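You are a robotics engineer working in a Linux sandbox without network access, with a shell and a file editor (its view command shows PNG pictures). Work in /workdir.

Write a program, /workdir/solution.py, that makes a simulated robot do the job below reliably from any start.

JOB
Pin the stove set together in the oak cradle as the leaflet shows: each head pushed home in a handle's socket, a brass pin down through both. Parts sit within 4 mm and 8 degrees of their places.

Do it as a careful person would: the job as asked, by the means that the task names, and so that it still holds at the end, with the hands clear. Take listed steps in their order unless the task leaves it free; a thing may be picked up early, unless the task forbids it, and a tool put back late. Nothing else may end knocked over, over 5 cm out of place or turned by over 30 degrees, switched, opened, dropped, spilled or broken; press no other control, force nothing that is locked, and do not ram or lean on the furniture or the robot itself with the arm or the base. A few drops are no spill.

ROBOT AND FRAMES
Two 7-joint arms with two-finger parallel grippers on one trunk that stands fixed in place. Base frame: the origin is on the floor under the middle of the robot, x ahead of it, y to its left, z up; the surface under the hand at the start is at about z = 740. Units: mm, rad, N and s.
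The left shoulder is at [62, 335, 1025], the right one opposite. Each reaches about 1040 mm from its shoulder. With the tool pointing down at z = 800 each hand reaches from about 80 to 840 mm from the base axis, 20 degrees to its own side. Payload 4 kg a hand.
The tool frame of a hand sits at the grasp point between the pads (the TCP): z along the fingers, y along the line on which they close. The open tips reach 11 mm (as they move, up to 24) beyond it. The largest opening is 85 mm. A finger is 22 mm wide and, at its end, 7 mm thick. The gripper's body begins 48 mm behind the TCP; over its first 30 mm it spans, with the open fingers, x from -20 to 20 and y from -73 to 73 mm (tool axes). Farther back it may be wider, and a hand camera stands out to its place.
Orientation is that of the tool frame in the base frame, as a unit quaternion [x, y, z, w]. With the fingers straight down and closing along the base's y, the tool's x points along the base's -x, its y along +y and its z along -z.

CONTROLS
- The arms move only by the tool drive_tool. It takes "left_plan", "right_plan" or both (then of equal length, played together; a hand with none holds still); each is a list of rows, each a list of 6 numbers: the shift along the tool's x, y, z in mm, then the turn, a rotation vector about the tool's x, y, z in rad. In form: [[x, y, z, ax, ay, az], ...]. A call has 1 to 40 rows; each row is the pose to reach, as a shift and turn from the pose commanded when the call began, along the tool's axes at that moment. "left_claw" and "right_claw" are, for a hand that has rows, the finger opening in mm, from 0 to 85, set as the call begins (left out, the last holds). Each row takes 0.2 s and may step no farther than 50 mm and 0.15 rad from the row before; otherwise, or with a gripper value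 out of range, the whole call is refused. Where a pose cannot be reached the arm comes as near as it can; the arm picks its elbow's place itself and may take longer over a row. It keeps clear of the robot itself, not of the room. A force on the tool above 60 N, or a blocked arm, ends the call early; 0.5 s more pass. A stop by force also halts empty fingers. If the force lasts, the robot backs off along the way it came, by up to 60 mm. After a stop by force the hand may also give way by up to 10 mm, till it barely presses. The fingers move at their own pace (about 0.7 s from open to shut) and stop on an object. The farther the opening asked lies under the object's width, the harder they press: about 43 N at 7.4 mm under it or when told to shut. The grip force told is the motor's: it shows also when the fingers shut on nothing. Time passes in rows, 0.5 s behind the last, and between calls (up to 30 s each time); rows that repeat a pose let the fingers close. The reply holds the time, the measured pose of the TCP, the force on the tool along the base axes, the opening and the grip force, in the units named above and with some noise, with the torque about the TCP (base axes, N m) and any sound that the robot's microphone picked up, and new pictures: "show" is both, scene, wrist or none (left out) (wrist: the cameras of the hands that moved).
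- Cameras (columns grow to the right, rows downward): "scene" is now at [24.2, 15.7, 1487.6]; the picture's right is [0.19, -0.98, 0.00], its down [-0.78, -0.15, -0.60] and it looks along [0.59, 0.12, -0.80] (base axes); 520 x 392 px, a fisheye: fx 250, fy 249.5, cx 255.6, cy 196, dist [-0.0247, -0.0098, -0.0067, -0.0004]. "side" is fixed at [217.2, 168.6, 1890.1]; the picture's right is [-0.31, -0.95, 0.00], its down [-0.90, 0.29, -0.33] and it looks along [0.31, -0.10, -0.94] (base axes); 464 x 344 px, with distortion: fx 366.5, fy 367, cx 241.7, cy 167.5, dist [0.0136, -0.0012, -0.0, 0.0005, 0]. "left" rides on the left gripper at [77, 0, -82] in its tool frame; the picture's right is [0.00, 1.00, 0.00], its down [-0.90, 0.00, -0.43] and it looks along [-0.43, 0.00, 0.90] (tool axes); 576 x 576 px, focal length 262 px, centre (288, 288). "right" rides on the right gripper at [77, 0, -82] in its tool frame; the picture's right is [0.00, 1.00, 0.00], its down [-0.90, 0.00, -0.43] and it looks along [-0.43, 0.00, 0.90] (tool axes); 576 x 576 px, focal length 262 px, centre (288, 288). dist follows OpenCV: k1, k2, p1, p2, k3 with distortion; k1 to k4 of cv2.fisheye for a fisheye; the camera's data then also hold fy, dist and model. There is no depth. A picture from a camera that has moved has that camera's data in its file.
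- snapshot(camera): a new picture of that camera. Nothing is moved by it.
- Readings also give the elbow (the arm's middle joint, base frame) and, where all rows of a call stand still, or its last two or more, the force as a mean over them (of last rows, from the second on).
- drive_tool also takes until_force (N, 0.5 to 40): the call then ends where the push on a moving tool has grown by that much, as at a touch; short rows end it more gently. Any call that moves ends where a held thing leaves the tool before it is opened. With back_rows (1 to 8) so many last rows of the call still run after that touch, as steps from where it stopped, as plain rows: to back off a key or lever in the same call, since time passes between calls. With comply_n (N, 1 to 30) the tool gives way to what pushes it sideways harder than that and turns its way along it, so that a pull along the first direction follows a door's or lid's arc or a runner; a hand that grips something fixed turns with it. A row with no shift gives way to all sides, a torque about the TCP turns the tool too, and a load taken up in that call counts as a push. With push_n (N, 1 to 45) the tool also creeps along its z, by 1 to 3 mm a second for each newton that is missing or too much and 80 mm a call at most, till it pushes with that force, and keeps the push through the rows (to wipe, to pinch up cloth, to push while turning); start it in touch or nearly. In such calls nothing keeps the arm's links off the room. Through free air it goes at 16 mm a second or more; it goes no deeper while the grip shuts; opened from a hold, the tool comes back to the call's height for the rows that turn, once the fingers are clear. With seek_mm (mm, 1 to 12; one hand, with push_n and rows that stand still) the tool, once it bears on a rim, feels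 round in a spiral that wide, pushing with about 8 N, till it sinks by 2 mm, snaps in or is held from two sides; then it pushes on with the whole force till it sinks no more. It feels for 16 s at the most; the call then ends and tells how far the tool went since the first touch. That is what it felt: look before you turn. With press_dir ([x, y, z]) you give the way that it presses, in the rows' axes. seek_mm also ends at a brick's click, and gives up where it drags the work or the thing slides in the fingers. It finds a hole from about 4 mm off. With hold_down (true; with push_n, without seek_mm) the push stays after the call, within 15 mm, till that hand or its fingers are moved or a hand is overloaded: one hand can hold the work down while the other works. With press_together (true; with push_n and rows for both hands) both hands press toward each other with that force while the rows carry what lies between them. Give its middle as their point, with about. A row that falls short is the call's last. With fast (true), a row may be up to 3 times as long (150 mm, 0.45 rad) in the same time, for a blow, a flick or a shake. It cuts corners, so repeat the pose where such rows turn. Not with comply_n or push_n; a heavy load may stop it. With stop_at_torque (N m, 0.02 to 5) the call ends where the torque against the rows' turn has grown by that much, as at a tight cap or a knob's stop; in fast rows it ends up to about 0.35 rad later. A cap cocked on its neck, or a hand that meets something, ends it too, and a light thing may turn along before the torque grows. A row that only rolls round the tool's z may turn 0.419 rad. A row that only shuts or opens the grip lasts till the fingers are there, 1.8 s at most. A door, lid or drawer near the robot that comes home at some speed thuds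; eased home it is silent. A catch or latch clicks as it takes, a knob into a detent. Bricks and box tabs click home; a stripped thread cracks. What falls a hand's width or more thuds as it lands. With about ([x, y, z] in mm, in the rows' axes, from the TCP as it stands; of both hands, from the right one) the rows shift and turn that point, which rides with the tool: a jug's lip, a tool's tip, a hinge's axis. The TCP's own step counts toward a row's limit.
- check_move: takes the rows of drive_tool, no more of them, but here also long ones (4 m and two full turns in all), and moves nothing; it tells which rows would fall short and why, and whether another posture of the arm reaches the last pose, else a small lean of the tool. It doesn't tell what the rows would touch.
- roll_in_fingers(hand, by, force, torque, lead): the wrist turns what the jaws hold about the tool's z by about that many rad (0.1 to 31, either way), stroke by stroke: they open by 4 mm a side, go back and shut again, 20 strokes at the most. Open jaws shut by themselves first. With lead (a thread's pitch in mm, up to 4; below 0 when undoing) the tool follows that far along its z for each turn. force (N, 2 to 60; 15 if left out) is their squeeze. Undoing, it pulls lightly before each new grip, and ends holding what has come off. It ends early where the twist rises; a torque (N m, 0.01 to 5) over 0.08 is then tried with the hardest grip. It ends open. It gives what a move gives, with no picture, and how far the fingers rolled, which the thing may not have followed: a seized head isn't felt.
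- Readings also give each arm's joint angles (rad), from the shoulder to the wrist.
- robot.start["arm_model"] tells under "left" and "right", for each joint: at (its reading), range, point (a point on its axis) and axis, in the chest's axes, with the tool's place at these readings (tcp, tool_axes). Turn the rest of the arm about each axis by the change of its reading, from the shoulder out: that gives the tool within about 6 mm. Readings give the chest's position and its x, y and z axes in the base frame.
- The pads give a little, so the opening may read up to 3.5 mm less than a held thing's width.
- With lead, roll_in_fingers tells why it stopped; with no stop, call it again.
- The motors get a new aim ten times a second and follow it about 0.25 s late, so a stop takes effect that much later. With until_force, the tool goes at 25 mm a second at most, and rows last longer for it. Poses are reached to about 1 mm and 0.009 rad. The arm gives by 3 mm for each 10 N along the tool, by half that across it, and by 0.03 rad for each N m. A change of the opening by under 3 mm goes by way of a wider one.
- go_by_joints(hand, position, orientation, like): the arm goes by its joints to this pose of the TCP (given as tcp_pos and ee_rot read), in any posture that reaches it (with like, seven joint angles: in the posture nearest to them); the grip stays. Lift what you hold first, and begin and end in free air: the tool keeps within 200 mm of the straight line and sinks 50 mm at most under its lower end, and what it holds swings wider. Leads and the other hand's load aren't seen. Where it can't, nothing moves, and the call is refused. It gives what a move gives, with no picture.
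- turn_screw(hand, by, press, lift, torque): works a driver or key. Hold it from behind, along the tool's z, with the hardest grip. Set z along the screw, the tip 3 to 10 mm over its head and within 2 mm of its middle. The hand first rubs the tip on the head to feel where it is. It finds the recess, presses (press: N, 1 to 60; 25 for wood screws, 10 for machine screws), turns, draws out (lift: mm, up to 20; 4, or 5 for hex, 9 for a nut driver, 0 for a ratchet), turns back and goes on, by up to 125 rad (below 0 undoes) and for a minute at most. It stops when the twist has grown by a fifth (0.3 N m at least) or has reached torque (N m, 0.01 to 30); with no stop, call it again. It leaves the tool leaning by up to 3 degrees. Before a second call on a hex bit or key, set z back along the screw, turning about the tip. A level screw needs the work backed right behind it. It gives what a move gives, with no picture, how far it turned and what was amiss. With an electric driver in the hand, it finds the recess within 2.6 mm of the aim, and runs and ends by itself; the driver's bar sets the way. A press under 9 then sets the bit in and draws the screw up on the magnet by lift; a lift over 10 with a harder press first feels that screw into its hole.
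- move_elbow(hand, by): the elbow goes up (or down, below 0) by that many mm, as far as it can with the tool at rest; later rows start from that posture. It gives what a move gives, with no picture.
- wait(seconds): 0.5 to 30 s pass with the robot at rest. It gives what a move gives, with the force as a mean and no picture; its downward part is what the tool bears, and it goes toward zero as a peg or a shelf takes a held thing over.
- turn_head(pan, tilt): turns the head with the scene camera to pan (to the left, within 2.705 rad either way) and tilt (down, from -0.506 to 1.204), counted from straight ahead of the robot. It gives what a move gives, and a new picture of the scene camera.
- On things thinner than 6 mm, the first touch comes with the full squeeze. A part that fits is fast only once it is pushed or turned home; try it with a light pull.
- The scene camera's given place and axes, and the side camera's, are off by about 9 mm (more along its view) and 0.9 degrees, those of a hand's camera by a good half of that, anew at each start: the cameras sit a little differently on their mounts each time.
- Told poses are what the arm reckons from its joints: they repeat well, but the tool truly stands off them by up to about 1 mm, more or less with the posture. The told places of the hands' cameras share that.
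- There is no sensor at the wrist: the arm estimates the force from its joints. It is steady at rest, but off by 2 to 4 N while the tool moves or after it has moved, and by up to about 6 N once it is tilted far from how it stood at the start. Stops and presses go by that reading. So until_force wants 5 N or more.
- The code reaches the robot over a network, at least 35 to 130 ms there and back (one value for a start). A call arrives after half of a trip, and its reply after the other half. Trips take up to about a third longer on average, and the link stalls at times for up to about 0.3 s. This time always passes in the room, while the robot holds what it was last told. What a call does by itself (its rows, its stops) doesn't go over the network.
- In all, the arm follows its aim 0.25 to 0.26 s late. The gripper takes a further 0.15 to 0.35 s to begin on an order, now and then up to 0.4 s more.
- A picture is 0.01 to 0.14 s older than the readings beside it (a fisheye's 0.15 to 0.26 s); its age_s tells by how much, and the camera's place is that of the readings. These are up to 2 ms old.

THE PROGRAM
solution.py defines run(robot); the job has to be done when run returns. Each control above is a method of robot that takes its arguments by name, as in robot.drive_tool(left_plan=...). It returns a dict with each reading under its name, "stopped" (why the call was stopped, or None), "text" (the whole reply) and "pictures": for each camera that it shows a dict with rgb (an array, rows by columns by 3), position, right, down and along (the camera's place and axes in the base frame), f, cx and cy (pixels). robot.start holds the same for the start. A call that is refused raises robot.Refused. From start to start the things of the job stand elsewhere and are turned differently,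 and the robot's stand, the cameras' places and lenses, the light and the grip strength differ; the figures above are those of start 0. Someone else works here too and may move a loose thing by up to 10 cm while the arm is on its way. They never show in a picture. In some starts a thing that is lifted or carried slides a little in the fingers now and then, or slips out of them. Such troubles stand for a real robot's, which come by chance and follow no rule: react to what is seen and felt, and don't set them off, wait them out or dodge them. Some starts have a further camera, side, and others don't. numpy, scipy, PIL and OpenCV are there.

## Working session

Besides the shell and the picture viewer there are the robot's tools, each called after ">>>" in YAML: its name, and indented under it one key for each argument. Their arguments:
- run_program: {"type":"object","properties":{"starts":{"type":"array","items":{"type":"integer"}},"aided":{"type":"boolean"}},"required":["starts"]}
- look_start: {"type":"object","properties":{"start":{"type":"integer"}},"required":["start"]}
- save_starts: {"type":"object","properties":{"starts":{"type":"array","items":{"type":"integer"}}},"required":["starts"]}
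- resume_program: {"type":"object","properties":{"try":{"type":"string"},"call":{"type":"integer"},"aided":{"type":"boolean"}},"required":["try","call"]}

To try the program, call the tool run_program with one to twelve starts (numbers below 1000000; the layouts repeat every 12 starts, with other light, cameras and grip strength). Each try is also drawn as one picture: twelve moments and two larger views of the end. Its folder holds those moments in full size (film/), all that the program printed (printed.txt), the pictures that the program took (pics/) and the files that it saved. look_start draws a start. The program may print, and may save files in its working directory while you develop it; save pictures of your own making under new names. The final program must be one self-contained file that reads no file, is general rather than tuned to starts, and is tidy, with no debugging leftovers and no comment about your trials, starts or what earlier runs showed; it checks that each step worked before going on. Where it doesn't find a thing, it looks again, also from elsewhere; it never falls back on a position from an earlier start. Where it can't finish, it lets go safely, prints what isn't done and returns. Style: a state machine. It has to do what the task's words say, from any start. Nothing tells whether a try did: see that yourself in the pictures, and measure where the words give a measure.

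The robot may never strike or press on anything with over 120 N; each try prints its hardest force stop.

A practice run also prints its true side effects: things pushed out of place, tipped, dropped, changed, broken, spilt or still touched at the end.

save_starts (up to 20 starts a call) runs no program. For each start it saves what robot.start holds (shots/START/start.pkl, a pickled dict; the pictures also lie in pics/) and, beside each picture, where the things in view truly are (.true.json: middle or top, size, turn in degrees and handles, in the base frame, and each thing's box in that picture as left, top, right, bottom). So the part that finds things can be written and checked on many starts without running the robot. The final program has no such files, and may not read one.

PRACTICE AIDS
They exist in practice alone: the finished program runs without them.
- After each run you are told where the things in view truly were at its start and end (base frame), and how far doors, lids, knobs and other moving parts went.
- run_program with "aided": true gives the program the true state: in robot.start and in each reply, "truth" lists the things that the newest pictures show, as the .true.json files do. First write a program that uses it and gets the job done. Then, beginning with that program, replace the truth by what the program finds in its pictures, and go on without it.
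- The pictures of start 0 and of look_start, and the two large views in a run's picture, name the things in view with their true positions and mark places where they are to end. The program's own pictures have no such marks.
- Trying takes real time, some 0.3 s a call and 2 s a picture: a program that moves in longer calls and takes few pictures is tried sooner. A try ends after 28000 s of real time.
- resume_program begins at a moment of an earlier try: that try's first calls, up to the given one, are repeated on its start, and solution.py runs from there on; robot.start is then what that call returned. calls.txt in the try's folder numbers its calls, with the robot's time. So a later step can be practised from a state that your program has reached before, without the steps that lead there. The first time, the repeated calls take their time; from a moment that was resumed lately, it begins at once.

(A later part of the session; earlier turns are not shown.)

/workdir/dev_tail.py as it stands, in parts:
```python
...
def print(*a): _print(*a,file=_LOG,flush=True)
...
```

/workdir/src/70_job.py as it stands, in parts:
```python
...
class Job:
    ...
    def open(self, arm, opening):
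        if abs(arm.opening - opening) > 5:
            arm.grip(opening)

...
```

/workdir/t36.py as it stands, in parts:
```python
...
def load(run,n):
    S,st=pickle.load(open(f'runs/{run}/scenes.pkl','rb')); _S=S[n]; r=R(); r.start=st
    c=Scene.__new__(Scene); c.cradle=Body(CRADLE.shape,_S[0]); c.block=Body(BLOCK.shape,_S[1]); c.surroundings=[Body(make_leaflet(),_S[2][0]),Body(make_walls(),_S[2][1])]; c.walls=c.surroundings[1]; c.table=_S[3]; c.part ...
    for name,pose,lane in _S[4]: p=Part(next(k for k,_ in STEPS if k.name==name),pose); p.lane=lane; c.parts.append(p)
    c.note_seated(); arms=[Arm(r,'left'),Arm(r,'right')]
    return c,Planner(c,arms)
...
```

>>> run_program:
  starts: [96,97,98,99,100,101,102,103,104,105,106,107]

```text
start 96: the program ran to its end; ended at 587 s after 271 calls; force stops 0; side effects: none; picture: runs/041_start96/film.png
truly, at the start (base frame, mm): socket handle middle [696.0, -196.0, 751.0], turned 2.0 degrees; poker head middle [433.0, 380.0, 749.0], turned -72.0 degrees; brass pin middle [512.0, -226.0, 770.0], turned -90.0 degrees; socket handle middle [677.0, -272.0, 751.0], turned -6.0 degrees; shovel head middle [629.0, 377.0, 752.0], turned -86.0 degrees; brass pin middle [512.0, -269.0, 771.0], turned -90.0 degrees; socket handle middle [604.0, -382.0, 751.0], turned -5.0 degrees; stove broom head middle [802.0, 537.0, 752.0], turned -87.0 degrees; brass pin middle [513.0, -314.0, 771.0], turned -90.0 degrees
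truly, at the end (base frame, mm): socket handle middle [556.0, -6.0, 786.0], turned -90.0 degrees; poker head middle [568.0, 164.0, 785.0], turned -90.0 degrees; socket handle middle [638.0, -7.0, 786.0], turned -90.0 degrees; shovel head middle [639.0, 161.0, 785.0], turned -90.0 degrees; socket handle middle [743.0, -6.0, 786.0], turned -90.0 degrees; stove broom head middle [744.0, 165.0, 785.0], turned -91.0 degrees
the handle sits in the broom lane
the handle sits in the shovel lane
the handle isn't in the fingers
the handle sits in the poker lane
the broom head sits in the broom lane
the shovel head sits in the shovel lane
the poker head sits in the poker lane
the pin sits in the broom lane
the pin sits in the shovel lane
the pin sits in the poker lane
The stove set is pinned together.

start 97: the program ran to its end; ended at 673 s after 279 calls; force stops 0; side effects: none; picture: runs/041_start97/film.png
truly, at the start (base frame, mm): socket handle middle [674.0, -198.0, 751.0], turned -3.0 degrees; poker head middle [522.0, 345.0, 749.0], turned -86.0 degrees; brass pin middle [512.0, -226.0, 770.0], turned -90.0 degrees; socket handle middle [663.0, -262.0, 751.0], turned 0.0 degrees; shovel head middle [627.0, 386.0, 752.0], turned -93.0 degrees; brass pin middle [512.0, -269.0, 771.0], turned -90.0 degrees; socket handle middle [777.0, -344.0, 751.0], turned -10.0 degrees; stove broom head middle [881.0, 406.0, 752.0], turned 137.0 degrees; brass pin middle [513.0, -314.0, 771.0], turned -90.0 degrees; stove set leaflet middle [926.0, 49.0, 873.0], turned -90.0 degrees
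truly, at the end (base frame, mm): socket handle middle [638.0, -6.0, 786.0], turned -90.0 degrees; poker head middle [568.0, 164.0, 785.0], turned -90.0 degrees; socket handle middle [742.0, -6.0, 786.0], turned -90.0 degrees; shovel head middle [638.0, 161.0, 785.0], turned -90.0 degrees; socket handle middle [555.0, -6.0, 786.0], turned -90.0 degrees; stove broom head middle [742.0, 163.0, 785.0], turned -90.0 degrees; brass pin middle [743.0, 88.0, 788.0], turned -120.0 degrees
the handle sits in the broom lane
the handle sits in the shovel lane
the handle sits in the poker lane
the broom head sits in the broom lane
the shovel head sits in the shovel lane
the poker head sits in the poker lane
the pin sits in the broom lane
the pin sits in the shovel lane
the pin sits in the poker lane
The stove set is pinned together.

start 98: the program ran to its end; ended at 519 s after 250 calls; force stops 0; side effects: none; picture: runs/041_start98/film.png
truly, at the start (base frame, mm): socket handle middle [656.0, -124.0, 751.0], turned 5.0 degrees; poker head middle [471.0, 400.0, 749.0], turned -106.0 degrees; brass pin middle [512.0, -176.0, 770.0], turned -90.0 degrees; socket handle middle [742.0, -235.0, 751.0], turned 1.0 degrees; shovel head middle [644.0, 421.0, 752.0], turned -69.0 degrees; brass pin middle [512.0, -219.0, 771.0], turned -90.0 degrees; socket handle middle [648.0, -346.0, 751.0], turned -1.0 degrees; stove broom head middle [803.0, 520.0, 752.0], turned -87.0 degrees; brass pin middle [513.0, -264.0, 771.0], turned -90.0 degrees; stove set leaflet middle [923.0, 104.0, 873.0], turned -90.0 degrees
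truly, at the end (base frame, mm): socket handle middle [743.0, 44.0, 786.0], turned -90.0 degrees; poker head middle [567.0, 214.0, 785.0], turned -90.0 degrees; socket handle middle [555.0, 44.0, 786.0], turned -90.0 degrees; shovel head middle [639.0, 212.0, 785.0], turned -90.0 degrees; socket handle middle [639.0, 44.0, 786.0], turned -90.0 degrees; stove broom head middle [744.0, 213.0, 785.0], turned -91.0 degrees
the handle sits in the broom lane
the handle sits in the shovel lane
the handle sits in the poker lane
the broom head sits in the broom lane
the shovel head sits in the shovel lane
the poker head sits in the poker lane
the pin sits in the broom lane
the pin sits in the shovel lane
the pin sits in the poker lane
The stove set is pinned together.

start 99: the program ran to its end; ended at 617 s after 281 calls; force stops 0; side effects: none; picture: runs/041_start99/film.png
truly, at the start (base frame, mm): socket handle middle [698.0, -159.0, 751.0], turned 2.0 degrees; poker head middle [673.0, 318.0, 749.0], turned -120.0 degrees; brass pin middle [562.0, -226.0, 770.0], turned -90.0 degrees; socket handle middle [753.0, -240.0, 751.0], turned 5.0 degrees; shovel head middle [445.0, 220.0, 752.0], turned 55.0 degrees; brass pin middle [562.0, -269.0, 771.0], turned -90.0 degrees; socket handle middle [717.0, -364.0, 751.0], turned 5.0 degrees; stove broom head middle [856.0, 516.0, 752.0], turned -10.0 degrees; brass pin middle [563.0, -314.0, 771.0], turned -90.0 degrees
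truly, at the end (base frame, mm): socket handle middle [792.0, -6.0, 786.0], turned -90.0 degrees; poker head middle [618.0, 164.0, 785.0], turned -90.0 degrees; socket handle middle [605.0, -6.0, 786.0], turned -90.0 degrees; shovel head middle [689.0, 161.0, 785.0], turned -90.0 degrees; socket handle middle [688.0, -6.0, 786.0], turned -90.0 degrees; stove broom head middle [793.0, 164.0, 785.0], turned -91.0 degrees
the handle sits in the broom lane
the handle sits in the shovel lane
the handle sits in the poker lane
the broom head sits in the broom lane
the shovel head sits in the shovel lane
the poker head sits in the poker lane
the pin sits in the broom lane
the pin sits in the shovel lane
the pin sits in the poker lane
The stove set is pinned together.

start 100: the program ran to its end; ended at 539 s after 257 calls; force stops 0; side effects: none; picture: runs/041_start100/film.png
truly, at the start (base frame, mm): socket handle middle [604.0, -116.0, 751.0], turned -8.0 degrees; poker head middle [481.0, 338.0, 749.0], turned -81.0 degrees; brass pin middle [512.0, -176.0, 770.0], turned -90.0 degrees; socket handle middle [674.0, -219.0, 751.0], turned 2.0 degrees; shovel head middle [368.0, 223.0, 752.0], turned 87.0 degrees; brass pin middle [512.0, -219.0, 771.0], turned -90.0 degrees; socket handle middle [586.0, -336.0, 751.0], turned 4.0 degrees; stove broom head middle [754.0, 537.0, 752.0], turned -12.0 degrees; brass pin middle [513.0, -264.0, 771.0], turned -90.0 degrees
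truly, at the end (base frame, mm): socket handle middle [742.0, 44.0, 786.0], turned -90.0 degrees; poker head middle [568.0, 214.0, 785.0], turned -90.0 degrees; brass pin middle [555.0, 138.0, 788.0], turned -81.0 degrees; socket handle middle [555.0, 44.0, 786.0], turned -90.0 degrees; shovel head middle [639.0, 212.0, 785.0], turned -90.0 degrees; brass pin middle [638.0, 138.0, 788.0], turned -90.0 degrees; socket handle middle [638.0, 44.0, 786.0], turned -90.0 degrees; stove broom head middle [742.0, 214.0, 785.0], turned -91.0 degrees; brass pin middle [741.0, 138.0, 788.0], turned -61.0 degrees
the handle sits in the broom lane
the handle sits in the shovel lane
the handle sits in the poker lane
the broom head sits in the broom lane
the shovel head sits in the shovel lane
the poker head sits in the poker lane
the pin sits in the broom lane
the pin sits in the shovel lane
the pin sits in the poker lane
The stove set is pinned together.

start 101: the program ran to its end; ended at 544 s after 243 calls; force stops 0; side effects: none; picture: runs/041_start101/film.png
truly, at the start (base frame, mm): socket handle middle [700.0, -186.0, 751.0], turned 6.0 degrees; poker head middle [506.0, 417.0, 749.0], turned -81.0 degrees; brass pin middle [512.0, -226.0, 770.0], turned -90.0 degrees; socket handle middle [678.0, -266.0, 751.0], turned 4.0 degrees; shovel head middle [389.0, 444.0, 752.0], turned -94.0 degrees; brass pin middle [512.0, -269.0, 771.0], turned -90.0 degrees; socket handle middle [784.0, -361.0, 751.0], turned -17.0 degrees; stove broom head middle [752.0, 362.0, 752.0], turned 93.0 degrees; brass pin middle [513.0, -314.0, 771.0], turned -90.0 degrees
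truly, at the end (base frame, mm): socket handle middle [742.0, -7.0, 786.0], turned -90.0 degrees; poker head middle [569.0, 164.0, 785.0], turned -91.0 degrees; socket handle middle [638.0, -7.0, 786.0], turned -90.0 degrees; shovel head middle [638.0, 161.0, 785.0], turned -90.0 degrees; socket handle middle [555.0, -6.0, 786.0], turned -90.0 degrees; stove broom head middle [743.0, 163.0, 785.0], turned -91.0 degrees; brass pin middle [741.0, 88.0, 788.0], turned -120.0 degrees
the handle sits in the broom lane
the handle sits in the shovel lane
the handle sits in the poker lane
the broom head sits in the broom lane
the shovel head sits in the shovel lane
the poker head sits in the poker lane
the pin sits in the broom lane
the pin sits in the shovel lane
the pin sits in the poker lane
The stove set is pinned together.

start 102: the program ran to its end; ended at 538 s after 264 calls; force stops 0; side effects: none; picture: runs/041_start102/film.png
truly, at the start (base frame, mm): socket handle middle [698.0, -115.0, 751.0], turned -8.0 degrees; poker head middle [454.0, 379.0, 749.0], turned -92.0 degrees; brass pin middle [512.0, -176.0, 770.0], turned -90.0 degrees; socket handle middle [674.0, -206.0, 751.0], turned -1.0 degrees; shovel head middle [625.0, 477.0, 752.0], turned -90.0 degrees; brass pin middle [512.0, -219.0, 771.0], turned -90.0 degrees; socket handle middle [599.0, -319.0, 751.0], turned -5.0 degrees; stove broom head middle [825.0, 481.0, 752.0], turned -18.0 degrees; brass pin middle [513.0, -264.0, 771.0], turned -90.0 degrees
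truly, at the end (base frame, mm): socket handle middle [742.0, 44.0, 786.0], turned -90.0 degrees; poker head middle [568.0, 214.0, 785.0], turned -90.0 degrees; brass pin middle [556.0, 139.0, 788.0], turned -90.0 degrees; socket handle middle [638.0, 44.0, 786.0], turned -90.0 degrees; shovel head middle [637.0, 211.0, 785.0], turned -89.0 degrees; brass pin middle [639.0, 138.0, 788.0], turned -90.0 degrees; socket handle middle [555.0, 44.0, 786.0], turned -90.0 degrees; stove broom head middle [743.0, 214.0, 785.0], turned -91.0 degrees; brass pin middle [742.0, 139.0, 788.0], turned -59.0 degrees
the handle sits in the broom lane
the handle sits in the shovel lane
the handle sits in the poker lane
the broom head sits in the broom lane
the shovel head sits in the shovel lane
the poker head sits in the poker lane
the pin sits in the broom lane
the pin sits in the shovel lane
the pin sits in the poker lane
The stove set is pinned together.

start 103: the program ran to its end; ended at 682 s after 304 calls; force stops 0; side effects: none; picture: runs/041_start103/film.png
truly, at the start (base frame, mm): socket handle middle [693.0, -260.0, 751.0], turned 6.0 degrees; poker head middle [678.0, 232.0, 749.0], turned -59.0 degrees; brass pin middle [562.0, -326.0, 770.0], turned -90.0 degrees; socket handle middle [704.0, -347.0, 751.0], turned -10.0 degrees; shovel head middle [440.0, 123.0, 752.0], turned 8.0 degrees; brass pin middle [562.0, -370.0, 771.0], turned -90.0 degrees; socket handle middle [752.0, -477.0, 751.0], turned -16.0 degrees; stove broom head middle [931.0, 372.0, 752.0], turned 37.0 degrees; brass pin middle [563.0, -414.0, 771.0], turned -90.0 degrees
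truly, at the end (base frame, mm): socket handle middle [792.0, -106.0, 786.0], turned -90.0 degrees; poker head middle [618.0, 64.0, 785.0], turned -90.0 degrees; socket handle middle [688.0, -107.0, 786.0], turned -90.0 degrees; shovel head middle [689.0, 61.0, 785.0], turned -90.0 degrees; socket handle middle [605.0, -106.0, 786.0], turned -90.0 degrees; stove broom head middle [793.0, 65.0, 785.0], turned -90.0 degrees; brass pin middle [793.0, -11.0, 788.0], turned -117.0 degrees
the handle isn't in the fingers
the handle isn't in the fingers
the handle sits in the broom lane
the handle sits in the shovel lane
the handle sits in the poker lane
the broom head sits in the broom lane
the shovel head sits in the shovel lane
the poker head sits in the poker lane
the pin sits in the broom lane
the pin sits in the shovel lane
the pin sits in the poker lane
The stove set is pinned together.

start 104: the program ran to its end; ended at 577 s after 268 calls; force stops 0; side effects: none; picture: runs/041_start104/film.png
truly, at the start (base frame, mm): socket handle middle [698.0, -107.0, 751.0], turned 1.0 degrees; poker head middle [410.0, 448.0, 749.0], turned -114.0 degrees; brass pin middle [512.0, -176.0, 770.0], turned -90.0 degrees; socket handle middle [772.0, -182.0, 751.0], turned 4.0 degrees; shovel head middle [631.0, 465.0, 752.0], turned -92.0 degrees; brass pin middle [512.0, -219.0, 771.0], turned -90.0 degrees; socket handle middle [743.0, -278.0, 751.0], turned 10.0 degrees; stove broom head middle [859.0, 493.0, 752.0], turned 153.0 degrees; brass pin middle [513.0, -264.0, 771.0], turned -90.0 degrees
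truly, at the end (base frame, mm): socket handle middle [742.0, 44.0, 786.0], turned -90.0 degrees; poker head middle [567.0, 214.0, 785.0], turned -90.0 degrees; brass pin middle [555.0, 138.0, 788.0], turned -90.0 degrees; socket handle middle [555.0, 44.0, 786.0], turned -90.0 degrees; shovel head middle [638.0, 211.0, 785.0], turned -90.0 degrees; socket handle middle [639.0, 44.0, 786.0], turned -90.0 degrees; stove broom head middle [744.0, 214.0, 785.0], turned -91.0 degrees; brass pin middle [742.0, 139.0, 788.0], turned -60.0 degrees
the handle sits in the broom lane
the handle sits in the shovel lane
the handle sits in the poker lane
the broom head sits in the broom lane
the shovel head sits in the shovel lane
the poker head sits in the poker lane
the pin sits in the broom lane
the pin sits in the shovel lane
the pin sits in the poker lane
The stove set is pinned together.

start 105: the program ran to its end; ended at 630 s after 288 calls; force stops 0; side effects: none; picture: runs/041_start105/film.png
truly, at the start (base frame, mm): socket handle middle [672.0, -175.0, 751.0], turned -1.0 degrees; poker head middle [494.0, 437.0, 749.0], turned -77.0 degrees; brass pin middle [512.0, -226.0, 770.0], turned -90.0 degrees; socket handle middle [724.0, -258.0, 751.0], turned -10.0 degrees; shovel head middle [673.0, 272.0, 752.0], turned -7.0 degrees; brass pin middle [512.0, -269.0, 771.0], turned -90.0 degrees; socket handle middle [694.0, -365.0, 751.0], turned 9.0 degrees; stove broom head middle [883.0, 424.0, 752.0], turned -67.0 degrees; brass pin middle [513.0, -314.0, 771.0], turned -90.0 degrees
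truly, at the end (base frame, mm): socket handle middle [742.0, -6.0, 786.0], turned -90.0 degrees; poker head middle [567.0, 164.0, 785.0], turned -90.0 degrees; brass pin middle [554.0, 88.0, 788.0], turned -119.0 degrees; socket handle middle [554.0, -6.0, 786.0], turned -90.0 degrees; shovel head middle [639.0, 161.0, 785.0], turned -90.0 degrees; socket handle middle [639.0, -6.0, 786.0], turned -90.0 degrees; stove broom head middle [744.0, 163.0, 785.0], turned -91.0 degrees; brass pin middle [742.0, 88.0, 788.0], turned -120.0 degrees
the handle sits in the broom lane
the handle sits in the shovel lane
the handle sits in the poker lane
the broom head sits in the broom lane
the shovel head sits in the shovel lane
the poker head sits in the poker lane
the pin sits in the broom lane
the pin sits in the shovel lane
the pin sits in the poker lane
The stove set is pinned together.

start 106: the program ran to its end; ended at 587 s after 279 calls; force stops 0; side effects: none; picture: runs/041_start106/film.png
truly, at the start (base frame, mm): socket handle middle [624.0, -162.0, 751.0], turned 4.0 degrees; poker head middle [536.0, 326.0, 749.0], turned -68.0 degrees; brass pin middle [562.0, -226.0, 770.0], turned -90.0 degrees; socket handle middle [732.0, -281.0, 751.0], turned -1.0 degrees; shovel head middle [709.0, 450.0, 752.0], turned -99.0 degrees; brass pin middle [562.0, -269.0, 771.0], turned -90.0 degrees; socket handle middle [714.0, -390.0, 751.0], turned -3.0 degrees; stove broom head middle [920.0, 502.0, 752.0], turned 35.0 degrees; brass pin middle [563.0, -314.0, 771.0], turned -90.0 degrees
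truly, at the end (base frame, mm): socket handle middle [792.0, -6.0, 786.0], turned -90.0 degrees; poker head middle [617.0, 164.0, 785.0], turned -89.0 degrees; socket handle middle [605.0, -6.0, 786.0], turned -90.0 degrees; shovel head middle [688.0, 162.0, 785.0], turned -90.0 degrees; brass pin middle [689.0, 88.0, 788.0], turned -60.0 degrees; socket handle middle [688.0, -6.0, 786.0], turned -90.0 degrees; stove broom head middle [792.0, 164.0, 785.0], turned -90.0 degrees; brass pin middle [792.0, 89.0, 788.0], turned -46.0 degrees
the handle sits in the broom lane
the handle sits in the shovel lane
the handle sits in the poker lane
the broom head sits in the broom lane
the shovel head sits in the shovel lane
the poker head sits in the poker lane
the pin sits in the broom lane
the pin sits in the shovel lane
the pin sits in the poker lane
The stove set is pinned together.

start 107: the program ran to its end; ended at 657 s after 285 calls; force stops 0; side effects: none; picture: runs/041_start107/film.png
truly, at the start (base frame, mm): socket handle middle [661.0, -204.0, 751.0], turned -2.0 degrees; poker head middle [516.0, 356.0, 749.0], turned -91.0 degrees; brass pin middle [512.0, -276.0, 770.0], turned -90.0 degrees; socket handle middle [748.0, -307.0, 751.0], turned -3.0 degrees; shovel head middle [657.0, 378.0, 752.0], turned -90.0 degrees; brass pin middle [512.0, -319.0, 771.0], turned -90.0 degrees; socket handle middle [761.0, -428.0, 751.0], turned 13.0 degrees; stove broom head middle [793.0, 387.0, 752.0], turned 105.0 degrees; brass pin middle [513.0, -364.0, 771.0], turned -90.0 degrees
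truly, at the end (base frame, mm): socket handle middle [742.0, -56.0, 786.0], turned -90.0 degrees; poker head middle [567.0, 114.0, 785.0], turned -90.0 degrees; brass pin middle [555.0, 38.0, 788.0], turned -118.0 degrees; socket handle middle [638.0, -56.0, 786.0], turned -90.0 degrees; shovel head middle [638.0, 112.0, 785.0], turned -89.0 degrees; brass pin middle [639.0, 38.0, 788.0], turned -118.0 degrees; socket handle middle [555.0, -56.0, 786.0], turned -90.0 degrees; stove broom head middle [742.0, 115.0, 785.0], turned -90.0 degrees; brass pin middle [743.0, 39.0, 788.0], turned -118.0 degrees
the handle sits in the broom lane
the handle sits in the shovel lane
the handle sits in the poker lane
the broom head sits in the broom lane
the shovel head sits in the shovel lane
the poker head isn't in the fingers
the poker head isn't in the fingers
the poker head sits in the poker lane
the pin sits in the broom lane
the pin sits in the shovel lane
the pin sits in the poker lane
The stove set is pinned together.
```

```bash
cd /workdir && ls runs/041_start96 runs/041_start96/film; ls runs/041_start96/pics | tail -8; ls runs/041_start96/pics | wc -l
```

```text
runs/041_start96:
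calls.txt
film
film.png
pics
printed.txt
solution.py

runs/041_start96/film:
00_0s.png
01_29s.png
02_56s.png
03_74s.png
04_127s.png
05_165s.png
06_212s.png
07_263s.png
08_327s.png
09_386s.png
10_492s.png
11_587s.png
300_right.json
300_right.png
305_right.json
305_right.png
308_right.json
308_right.png
310_right.json
310_right.png
170
```

View /workdir/runs/041_start96/film.png

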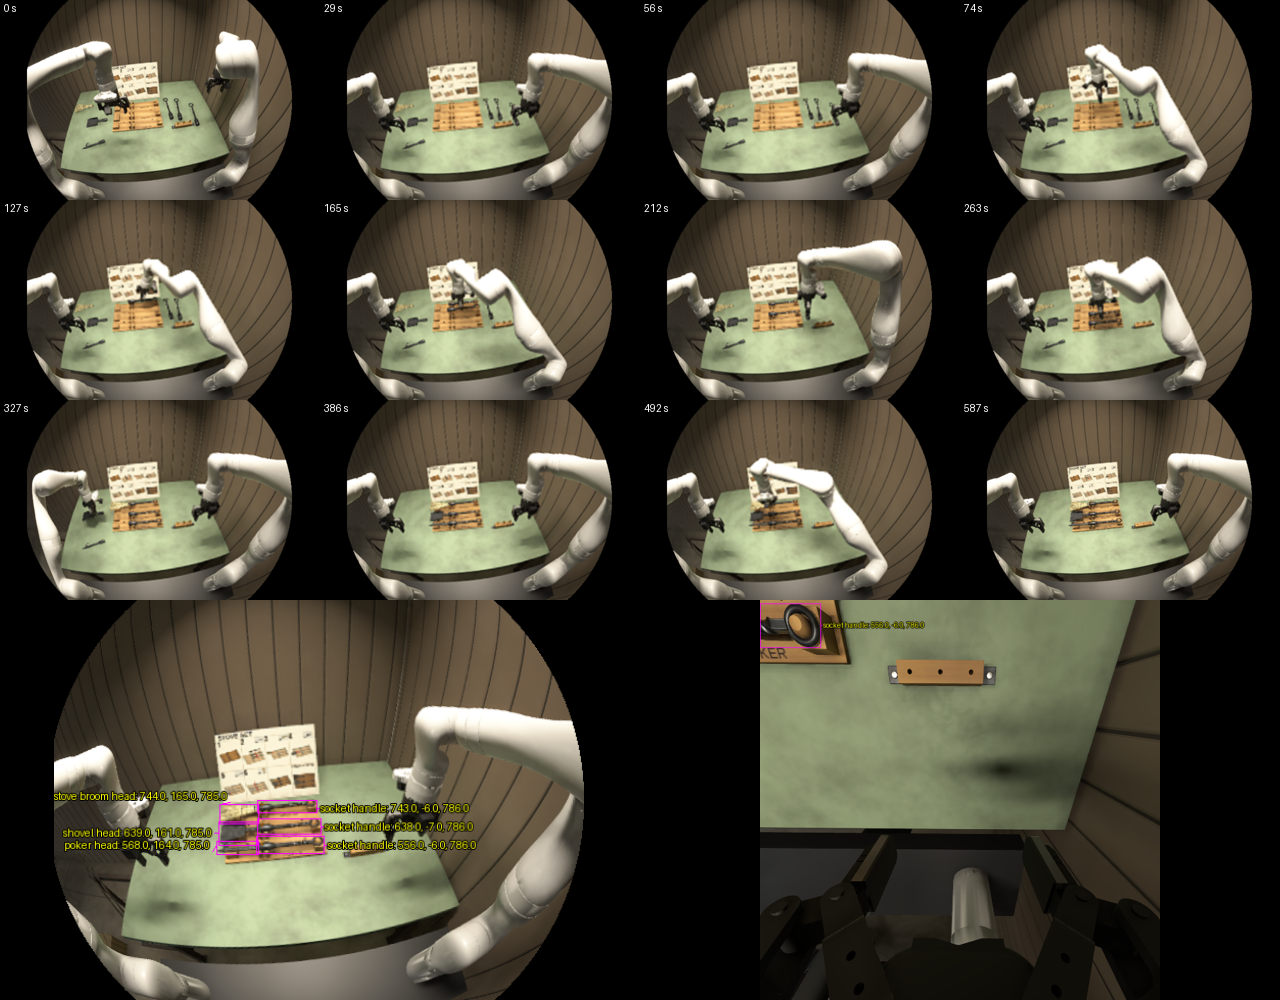

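```bash
cd /workdir && cat runs/041_start96/pics/310_right.json | head -c 600; echo; cat > endsheet.py <<'EOF'
import sys,glob,json,os,re
import numpy as np, cv2
run=sys.argv[1]
dirs=sorted(glob.glob(f'runs/{run}_start*'),key=lambda d:int(d.split('start')[1]))
tiles=[]
for d in dirs:
    s=int(d.split('start')[1]); L=s%12
    dx=50 if L in(3,10,7) else 0
    dy={7:-100,2:50,4:50,6:50,8:50,11:-50}.get(L,0)
    files=sorted(glob.glob(d+'/pics/*_right.json')+glob.glob(d+'/pics/*_left.json'),key=lambda f:int(os.path.basename(f).split('_')[0]))
    row=[]
    for x in (555,638,742):
        P=np.array([x+dx,88+dy,800.])
        tile=np.zeros((130,130,3),np.uint8)
        for f in files[::-1][:8]:
            c=json.load(open(f))
            pos=np.array(c['position']);R=np.array([c['right'],c['down'],c['along']])
            q=R@(P-pos)
            if q[2]<30 or np.linalg.norm(q)>330: continue
            u=c['f']*q[0]/q[2]+c['cx'];v=c['f']*q[1]/q[2]+c['cy']
            h=int(c['f']*38/q[2])
            if not(20<u<556 and 20<v<380): continue
            im=cv2.imread(f.replace('.json','.png'))
            tile=cv2.resize(cv2.getRectSubPix(im,(2*h,2*h),(float(u),float(v))),(130,130),interpolation=cv2.INTER_CUBIC)
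            cv2.putText(tile,f'{s}:{os.path.basename(f)[:3]}/{os.path.basename(files[-1])[:3]}',(2,12),0,0.4,(255,255,255),1)
            break
        row.append(tile)
    tiles.append(np.hstack(row+[np.zeros((130,8,3),np.uint8)]))
while len(tiles)%3: tiles.append(np.zeros_like(tiles[0]))
cv2.imwrite('endsheet.png',np.vstack([np.hstack(tiles[i:i+3]) for i in range(0,len(tiles),3)]))
EOF
python3 endsheet.py 041
```

```text
{"position": [646.1, 180.7, 1013.6], "right": [0.0034, -0.9938, -0.1114], "down": [-0.9491, -0.0383, 0.3129], "along": [-0.3152, 0.1047, -0.9432], "f": 262.2, "cx": 288.0, "cy": 288.0, "age_s": 0.03}
```

View /workdir/endsheet.png

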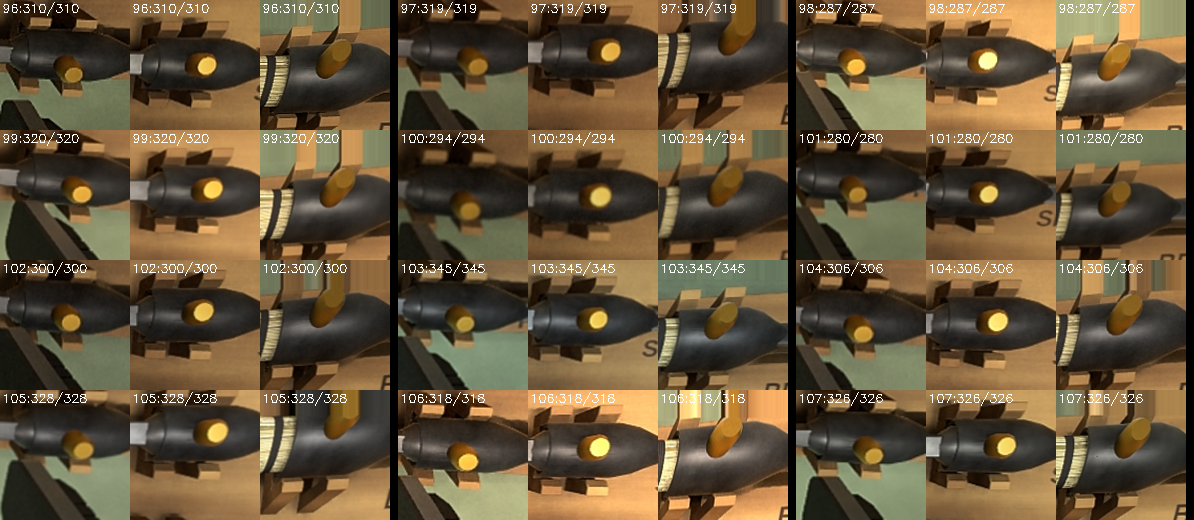

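```bash
cd /workdir && head -c 900 runs/041_start96/calls.txt; echo; echo ...; grep -n -i -E "left the tool|leaves|slip|thud|fell|drop" runs/041_start*/calls.txt | cut -c1-260 | head -20; grep -n "isn't in the fingers" solution.py
```

```text
1 7.4 s go_by_joints
2 10.9 s go_by_joints
3 11.0 s snapshot
4 16.1 s go_by_joints
5 16.2 s snapshot
6 22.6 s go_by_joints
7 22.7 s snapshot
8 29.1 s go_by_joints
9 33.5 s go_by_joints
10 33.6 s snapshot
11 35.5 s go_by_joints
12 35.6 s snapshot
13 38.1 s go_by_joints
14 38.2 s snapshot
15 43.8 s go_by_joints
16 43.8 s snapshot
17 49.2 s go_by_joints
18 49.3 s snapshot
19 56.3 s go_by_joints
20 63.1 s go_by_joints
21 63.2 s snapshot
22 68.5 s go_by_joints
23 68.6 s snapshot
24 74.2 s go_by_joints
25 74.2 s snapshot
26 108.0 s go_by_joints
27 109.2 s drive_tool
28 110.9 s drive_tool
29 111.0 s snapshot
30 112.9 s drive_tool
31 113.9 s drive_tool
32 116.7 s drive_tool
33 116.7 s snapshot
34 118.6 s drive_tool
35 121.0 s drive_tool
36 125.9 s drive_tool
37 126.0 s snapshot
38 127.3 s drive_tool
39 127.4 s snapshot
40 129.3 s drive_tool
41 129.4 s snapshot
42 130.5 s drive_tool
43 130.5 s sn
...
1897:        """The part isn't in the fingers."""
1899:        print(f"the {part.kind.name} isn't in the fingers")
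```

```bash
cd /workdir && sed -n 1690,1935p solution.py
```

```text
    def search(self):
        attempt = self.tries["search"]
        if not self.may_try("search", 6):
            return State.FINISH
        if self.last_seen is not None and attempt % 2 == 0:
            spot = np.r_[self.last_seen[:2], TABLE_Z]
            side = "left" if spot[1] > self.scene.cradle.pose[1, 3] + 50 else "right"
            distance = 220 if self.scene.missing() == [PIN] and attempt != 2 else 300
            yaws = (80 + 12 * attempt, 170 + 12 * attempt)
            views = self.photograph([(side, spot + turn(EZ, yaw) @ (0, aside * distance, 0), distance, yaw)
                                     for yaw in yaws for aside in (0.35, -0.35)])
            self.scene.search(views, (spot[:2] - 320, spot[:2] + 320))
        else:
            self.scene.search(self.overview(attempt // 2))
        if not self.scene.missing():
            self.tries["search"], self.last_seen = 0, None
        return State.CHOOSE

    def approach(self):
        arm, part, grip = self.plan.arm, self.plan.part, self.plan.grip
        if not self.travel(arm, hover(part.pose @ grip.take)):
            self.planner.tried.append((part.pose @ grip.take, (50, 30)))
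            return State.CHOOSE
        self.open(arm, LOOK_OPENING)
        there = self.scene.still_there(part, [self.look(arm)], part.leeway_at_rest())
        free = there and self.planner.can_take(arm, part, grip, leniency=1.5)
        self.planner.tried.append((part.pose @ grip.take, (6, 12)))
        if not there:
            return self.forget([part])
        if not free:
            return State.CHOOSE
        return State.DESCEND if grip.width else State.NUDGE

    def nudge(self):
        arm, part, grip = self.plan.arm, self.plan.part, self.plan.grip
        over, rolled = part.pose @ grip.take, grip.taken(part.pose)
        self.tries["nudge"] += 1
        arm.grip(0)
        if self.steer(over, step=8, until_force=8) and not self.steer(shifted(over, -12 * EZ), step=1.2, until_force=6):
            pressed = shifted(arm.pose, -2 * EZ)
            arm.follow([pressed] * 2 + way(pressed, shifted(pressed, 2 * (rolled - part.pose)[:3, 3]), 3, 5))
            part.pose = rolled
            self.planner.tried.clear()
        self.withdraw(arm)
        seen = part.kind is PIN and self.scene.update(part, [self.look(arm)], ON_TABLE)
        return State.CHOOSE if seen else self.forget([part])

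    def descend(self):
        arm, part, grip = self.plan.arm, self.plan.part, self.plan.grip
        arm.grip(grip.opening)
        self.steer(backed(part.pose @ grip.take, 40))
        for _ in range(3):
            self.steer(part.pose @ grip.take, step=5, until_force=8)
            blocked = gap(self.drift @ arm.pose, part.pose @ grip.take)[0] > 4
            if blocked or not self.scene.still_there(part, [self.look(arm)], part.leeway_at_rest(0.5)):
                self.withdraw(arm)
                return self.forget([part])
            if gap(self.drift @ arm.pose, part.pose @ grip.take)[0] < 2:
                break
        return State.GRIP

    def grip(self):
        arm, part, lane = self.plan.arm, self.plan.part, self.plan.lane
        arm.grip(0)
        self.tries["insert"] = self.tries["put aside"] = 0
        self.tries["undo"] += part.lane is not None
        self.hold, part.lane = self.plan.grip.hold, None
        if not self.holding():
            return self.lose()
        if lane and part.kind is not HANDLE:
            along, across, angle = self.scene.offset(part, lane)
            if along > -RUN_UP + 8 and across < 4 and angle < 10:      # it is on its way in already
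                return State.INSERT
        return State.CARRY

    def carry(self):
        plan, part = self.plan, self.plan.part
        if shift := self.planner.way_out(part, self.actual_grip(), self.held()):
            self.steer(shifted(self.held(), 1.5 * EZ) @ frame((shift, 0, 0)) @ self.hold, step=8)
        self.steer(lifted(part, self.held()) @ self.hold, step=15)
        if not self.holding():
            return self.lose()
        route = self.planner.route(plan.arm, part, self.actual_grip(), self.held(), entry(part, plan.goal, plan.lane))
        start, self.drift = plan.arm.pose, np.eye(4)
        arrived = route is not None and plan.arm.follow(route + route[-1:])
        if route and not arrived and self.holding():      # back the way it came
            reached = np.argmin([sum(gap(plan.arm.pose, pose)) for pose in route])
            plan.arm.follow(route[reached::-1] + [start] * 2)
        self.spare_walls(plan.arm)
        if not self.holding():
            return self.lose()
        if not arrived:
            return State.PUT_ASIDE
        return State.LINE_UP if plan.lane else State.SET_DOWN

    def line_up(self):
        plan, part = self.plan, self.plan.part
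        for _ in range(4):
            if not self.sight():
                return State.PUT_ASIDE if self.holding() else self.lose()
            goal = self.planner.adjusted_goal(plan, self.actual_grip())
            if goal is None:
                return State.PUT_ASIDE
            plan.goal = goal
            ready = self.ready_pose()
            distance, angle = gap(self.held(), ready)
            if distance < 1.2 and angle < 1.5 and gap(self.held() @ part.kind.lead, ready @ part.kind.lead)[0] < 0.8:
                break
            if distance > 15:
                self.steer(shifted(ready, 10 * EZ) @ self.hold, step=15)
            else:
                self.steer(ready @ self.hold, step=4, until_force=10)
            if not self.holding():
                return self.lose()
        return State.INSERT

    def insert(self):
        plan, kind = self.plan, self.plan.part.kind
        ready, direction = self.ready_pose(), self.insertion()
        travel = (plan.goal - ready)[:3, 3] @ direction
        forces, enough = {HANDLE: ((7,), 8), PIN: ((8, 14), 3)}.get(kind, ((13, 20), 3))
        for force in forces:
            self.steer(shifted(ready, (travel + force) * direction) @ self.hold, step=3, until_force=force)
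            if not self.holding():
                return self.lose()
            short = (plan.goal - self.held())[:3, 3] @ direction
            if short < enough:
                return State.RELEASE
            if short > travel - (17 if kind is PIN else 12):      # it stands on the rim
                break
        if short < 8:
            return State.RELEASE
        self.steer(ready @ self.hold, step=8)
        if not self.holding():
            return self.lose()
        if self.may_try("insert", len(SECOND_GUESSES) - 1):
            return State.LINE_UP
        if kind is PIN:      # the head's hole may not be where it is believed to be
            self.forget([self.scene.seated(HEADS[plan.lane], plan.lane)])
        return State.PUT_ASIDE

    def put_aside(self):
        arm, part = self.plan.arm, self.plan.part
        part.pose = self.held()
        plan = self.may_try("put aside", 3) and self.planner.put_aside(arm, part, self.actual_grip(), part.pose)
        self.plan = plan or self.plan
        return State.CARRY if plan else State.LOWER

    def set_down(self):
        self.sight()
        self.steer(shifted(self.plan.goal, 30 * EZ) @ self.hold, step=15)
        self.steer(shifted(self.plan.goal, -8 * EZ) @ self.hold, step=4, until_force=7)
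        return State.RELEASE if self.holding() else self.lose()

    def lower(self):
        height = lowest(self.plan.part.shape, self.held()) - TABLE_Z
        self.steer(shifted(self.held(), -(height + 8) * EZ) @ self.hold, step=4, until_force=7)
        return State.RELEASE

    def release(self):
        arm, part = self.plan.arm, self.plan.part
        part.pose, self.hold = self.held(), None
        arm.grip(self.plan.grip.release)
        self.withdraw(arm)
        self.planner.tried.clear()
        return State.CHECK

    def check(self):
        scene, part, lane = self.scene, self.plan.part, self.plan.lane
        if lane and gap(part.pose, self.plan.goal)[0] < 9:
            part.pose = scene.seat(part.kind, lane)
        elif abs(part.roll) > 35:      # it has toppled
            return self.forget([part])
        elif not lane and not part.standing:
            part.pose = part.kind.flattened(part.pose)
        views = [self.look(self.plan.arm)]
        if lane and part.kind is not HANDLE:
            self.see_handle(views[0])
        in_socket = lane and part.kind in HEADS.values() and scene.update(part, views, IN_SOCKET)
        return State.CHOOSE if in_socket or scene.update(part, views, part.leeway_at_rest()) else self.forget([part])

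    def inspect(self):
        targets = apply(self.scene.cradle.pose, [(10, y, AXIS_HEIGHT) for y in (-120, 120)])
        self.scene.review(self.photograph([("right", target, 230, 180) for target in targets]))
        return State.CHOOSE

    def finish(self):
        undone = [f"{kind.name} in the {lane} lane" for kind, lane in STEPS
                  if not (self.scene and self.scene.seated(kind, lane))]
        print("Not done: " + ", ".join(undone) if undone else "The stove set is pinned together.")
        for arm in self.arms.values():
            self.fly(arm, arm.home)
        return State.END

    # -- keeping count and losing track

    def may_try(self, what, limit):
        self.tries[what] += 1
        return self.tries[what] <= limit

    def forget(self, parts):
        self.last_seen = parts[0].pose[:3, 3] if len(parts) == 1 else None
        self.scene.parts = [part for part in self.scene.parts if part not in parts]
        return State.SEARCH

    def lose(self):
        """The part isn't in the fingers."""
        arm, part = self.plan.arm, self.plan.part
        print(f"the {part.kind.name} isn't in the fingers")
        part.pose, self.hold = self.held(), None
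        arm.grip(self.plan.grip.release)
        self.withdraw(arm)
        return self.forget([part])

    # -- moving the empty hands

    def travel(self, arm, pose):
        """Bring a hand to the pose, with the other one out of the way."""
        for other in self.arms.values():
            if other is not arm:
                self.fly(other, other.home)
        return self.fly(arm, pose)

    def fly(self, arm, pose):
        distance, angle = gap(arm.pose, pose)
        if distance > 30 or angle > 15:
            if arm.pose[2, 3] < TRAVEL_HEIGHT - 5:
                arm.move(raised(arm, arm.pose))
            above = arrival(arm, pose)
            free = self.planner is None or self.planner.swing_is_free(arm, above)
            if not (free and arm.swing(above) or arm.swing(arm.home) and arm.swing(above)):
                return False
        return max(gap(arm.pose, pose)) < 3 or arm.move(pose)

    def open(self, arm, opening):
        if abs(arm.opening - opening) > 5:
            arm.grip(opening)

    def withdraw(self, arm):
        arm.move(hover(arm.pose), step=15)
        self.spare_walls(arm)
        self.open(arm, LOOK_OPENING)

    def spare_walls(self, arm):
        """The elbow drifts outward as the hand turns; near a wall it is raised again."""
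```

```bash
cd /workdir && cat > sheet2.py <<'EOF'
import sys,glob,os,json
import numpy as np, cv2
d=sys.argv[1]; a,b=int(sys.argv[2]),int(sys.argv[3])
fs=sorted(glob.glob(d+'/pics/*.png'),key=lambda f:int(os.path.basename(f).split('_')[0]))
fs=[f for f in fs if a<=int(os.path.basename(f).split('_')[0])<=b and ('left' in f or 'right' in f)]
T=[]
for f in fs:
    t=cv2.resize(cv2.imread(f),(160,160),interpolation=cv2.INTER_AREA)
    cv2.putText(t,os.path.basename(f)[:5],(2,12),0,0.45,(0,255,255),1);T.append(t)
while len(T)%8:T.append(np.zeros_like(T[0]))
cv2.imwrite(sys.argv[4],np.vstack([np.hstack(T[i:i+8]) for i in range(0,len(T),8)]))
print(len(fs))
EOF
python3 sheet2.py runs/041_start96 85 150 a96.png; python3 sheet2.py runs/041_start103 25 125 a103.png; python3 sheet2.py runs/041_start107 165 260 a107.png
```

```text
15
24
24
```

View /workdir/a96.png

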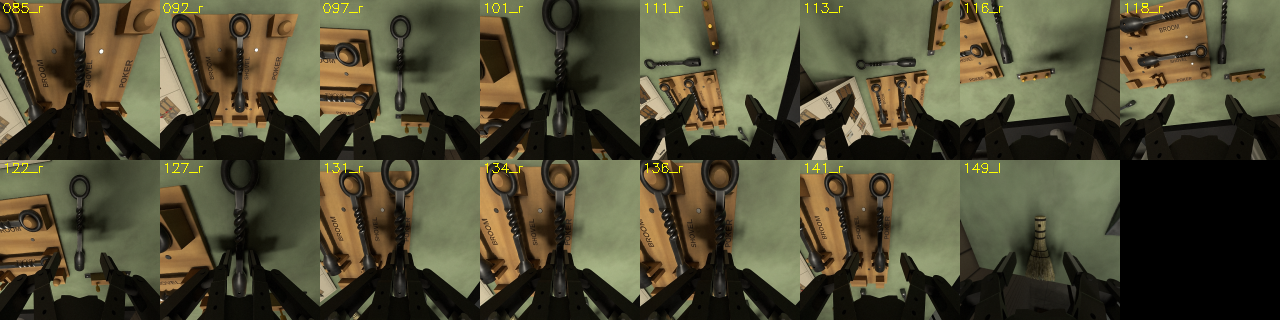

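View /workdir/a103.png

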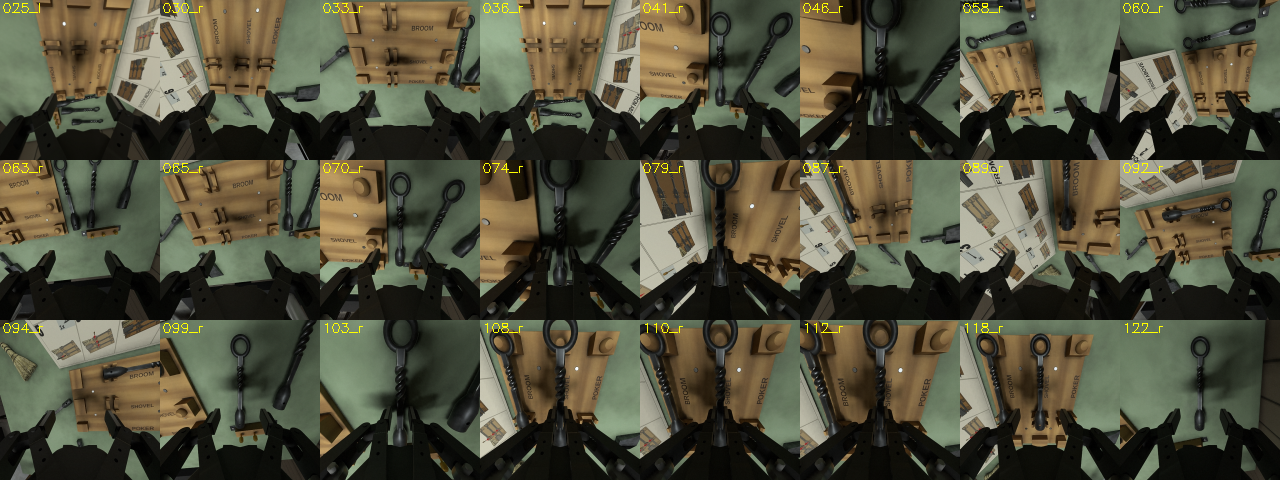

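View /workdir/a107.png

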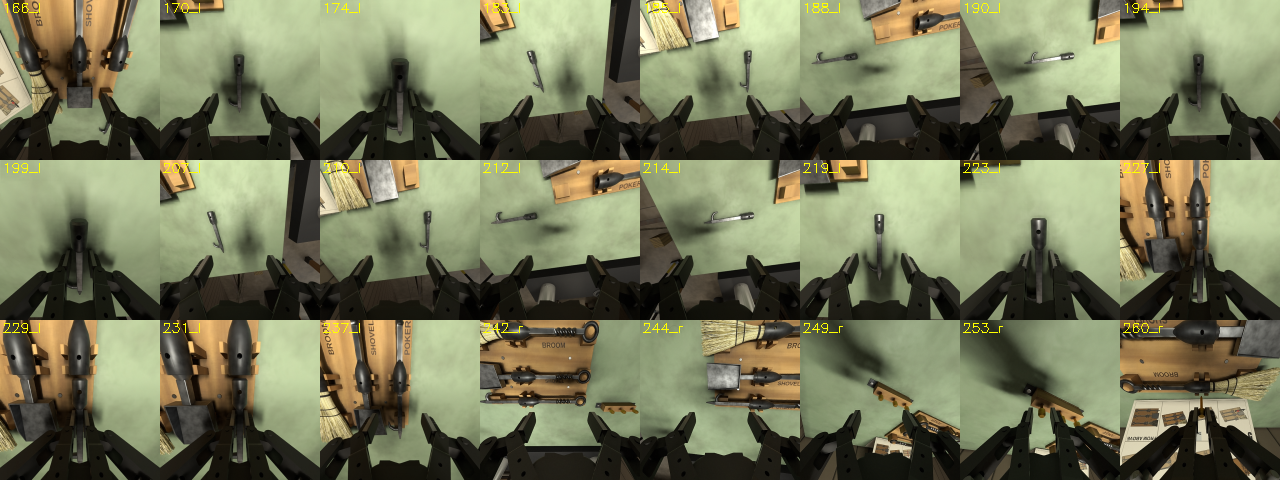

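```bash
cd /workdir && sed -n 146,200p runs/041_start107/calls.txt | tr '\n' ';' | sed 's/drive_tool/d/g;s/go_by_joints/j/g;s/snapshot/S/g'; echo; python3 - <<'EOF'
import json,numpy as np,cv2
T=[]
for n in (174,199,223):
    c=json.load(open(f'/workdir/runs/041_start107/pics/{n}_left.json'));print(n,c['position'],c['along'])
    T.append(cv2.imread(f'/workdir/runs/041_start107/pics/{n}_left.png')[120:520,140:440])
cv2.imwrite('/workdir/b107.png',np.hstack(T))
EOF
grep -n "def holding" -A14 solution.py
```

```text
146 331.9 s d;147 333.9 s d;148 336.1 s d;149 338.1 s d;150 339.6 s j;151 341.2 s d;152 341.3 s S;153 344.0 s j;154 344.1 s S;155 350.4 s j;156 350.5 s S;157 352.9 s j;158 353.0 s S;159 363.8 s j;160 365.0 s d;161 366.6 s d;162 366.7 s S;163 368.6 s d;164 369.7 s d;165 372.7 s d;166 372.8 s S;167 375.0 s d;168 377.4 s d;169 379.0 s d;170 381.2 s d;171 383.2 s d;172 384.8 s j;173 386.4 s d;174 386.5 s S;175 389.2 s j;176 389.3 s S;177 395.6 s j;178 395.8 s S;179 398.1 s j;180 398.2 s S;181 408.6 s j;182 409.8 s d;183 411.4 s d;184 411.5 s S;185 413.5 s d;186 414.5 s d;187 417.5 s d;188 417.6 s S;189 419.4 s d;190 421.8 s d;191 424.6 s d;192 424.7 s S;193 426.7 s d;194 426.8 s S;195 429.1 s d;196 429.2 s S;197 434.1 s d;198 435.7 s d;199 437.9 s d;200 439.9 s d;
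174 [500.9, 244.6, 849.8] [0.0065, 0.4479, -0.8941]
199 [499.3, 243.1, 848.8] [0.0118, 0.461, -0.8873]
223 [496.1, 273.4, 867.6] [0.0291, 0.2039, -0.9786]
1991:    def holding(self):
1992-        return self.plan.arm.opening > 2 and abs(self.plan.arm.opening - self.plan.grip.width) < 6
1993-
1994-    def actual_grip(self):
1995-        return replace(self.plan.grip, hold=self.hold)
1996-
1997-    def held(self):
1998-        """The pose of the part in the fingers."""
1999-        return self.drift @ self.plan.arm.pose @ inverse(self.hold)
2000-
2001-    def steer(self, pose, **options):
2002-        """Move the working hand to a pose in the scene's frame."""
2003-        return self.plan.arm.move(inverse(self.drift) @ pose, **options)
2004-
2005-    def insertion(self):
```

View /workdir/b107.png

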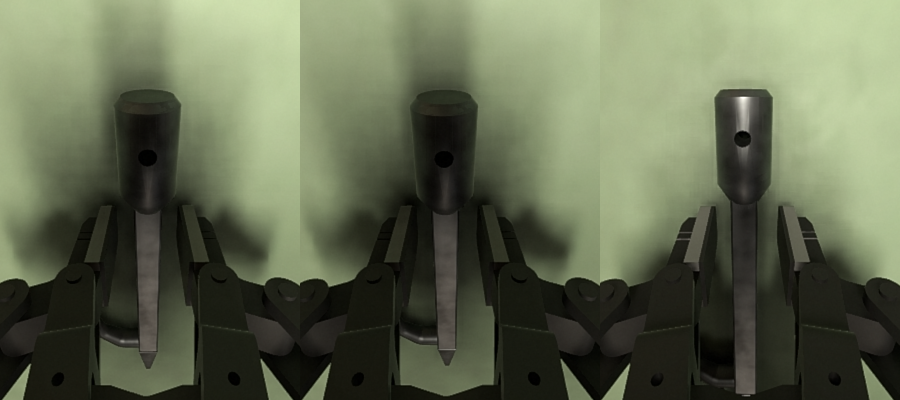

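```bash
cd /workdir && for f in runs/02[4-9]_*/printed.txt runs/03[01]_*/printed.txt runs/041_*/printed.txt; do d=$(dirname $f); s=${d##*start}; l=$(grep -E "isn't in the fingers" $f | sed -E "s/.*the (.*) isn't.*/\1/" | tr '\n' ','); [ -n "$l" ] && echo "${d#runs/} L$((s%12)) $l"; done; echo; for d in runs/02[4-9]_* runs/030_* runs/041_*; do s=${d##*start}; [ $((s%12)) = 11 ] && echo -n "${d#runs/} "; done
```

```text
030_start85 L1 broom head,
030_start90 L6 handle,broom head,broom head,
030_start91 L7 broom head,shovel head,pin,pin,
030_start92 L8 pin,
030_start93 L9 poker head,
041_start103 L7 handle,handle,
041_start107 L11 poker head,poker head,
041_start96 L0 handle,

024_start35 025_start47 027_start59 028_start71 029_start83 030_start95 041_start107 
```

```bash
cd /workdir && for d in 024_start35 025_start47 027_start59 028_start71 029_start83 030_start95; do echo "$d: lines $(wc -l < runs/$d/printed.txt), lost: $(grep -c -i -E "fingers|lose|slip" runs/$d/printed.txt), msg in code: $(grep -c "isn't in the fingers" runs/$d/solution.py)"; done; grep -h -i -E "fingers|lose|slip" runs/02[4-9]_*/printed.txt | cut -c1-80 | sort | uniq -c | sort -rn | head; cmp solution.py runs/041_start107/solution.py && echo same; grep -n "#" solution.py | grep -v -- "--" | cut -c1-150 | grep -i -E "trial|earlier|run[s ]|start|test|seen in|tuned|was " | head
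```

```text
024_start35: lines 1, lost: 0, msg in code: 2
025_start47: lines 1, lost: 0, msg in code: 2
027_start59: lines 1, lost: 0, msg in code: 2
028_start71: lines 1, lost: 0, msg in code: 2
029_start83: lines 1, lost: 0, msg in code: 2
030_start95: lines 10, lost: 0, msg in code: 2
same
1322:        self.tried = []       # the tool's poses at which a part was to be taken, each with what counts as near it
1544:        square = heading(self.scene.cradle.pose[:3, 0])      # the block's edges run like the cradle's
```

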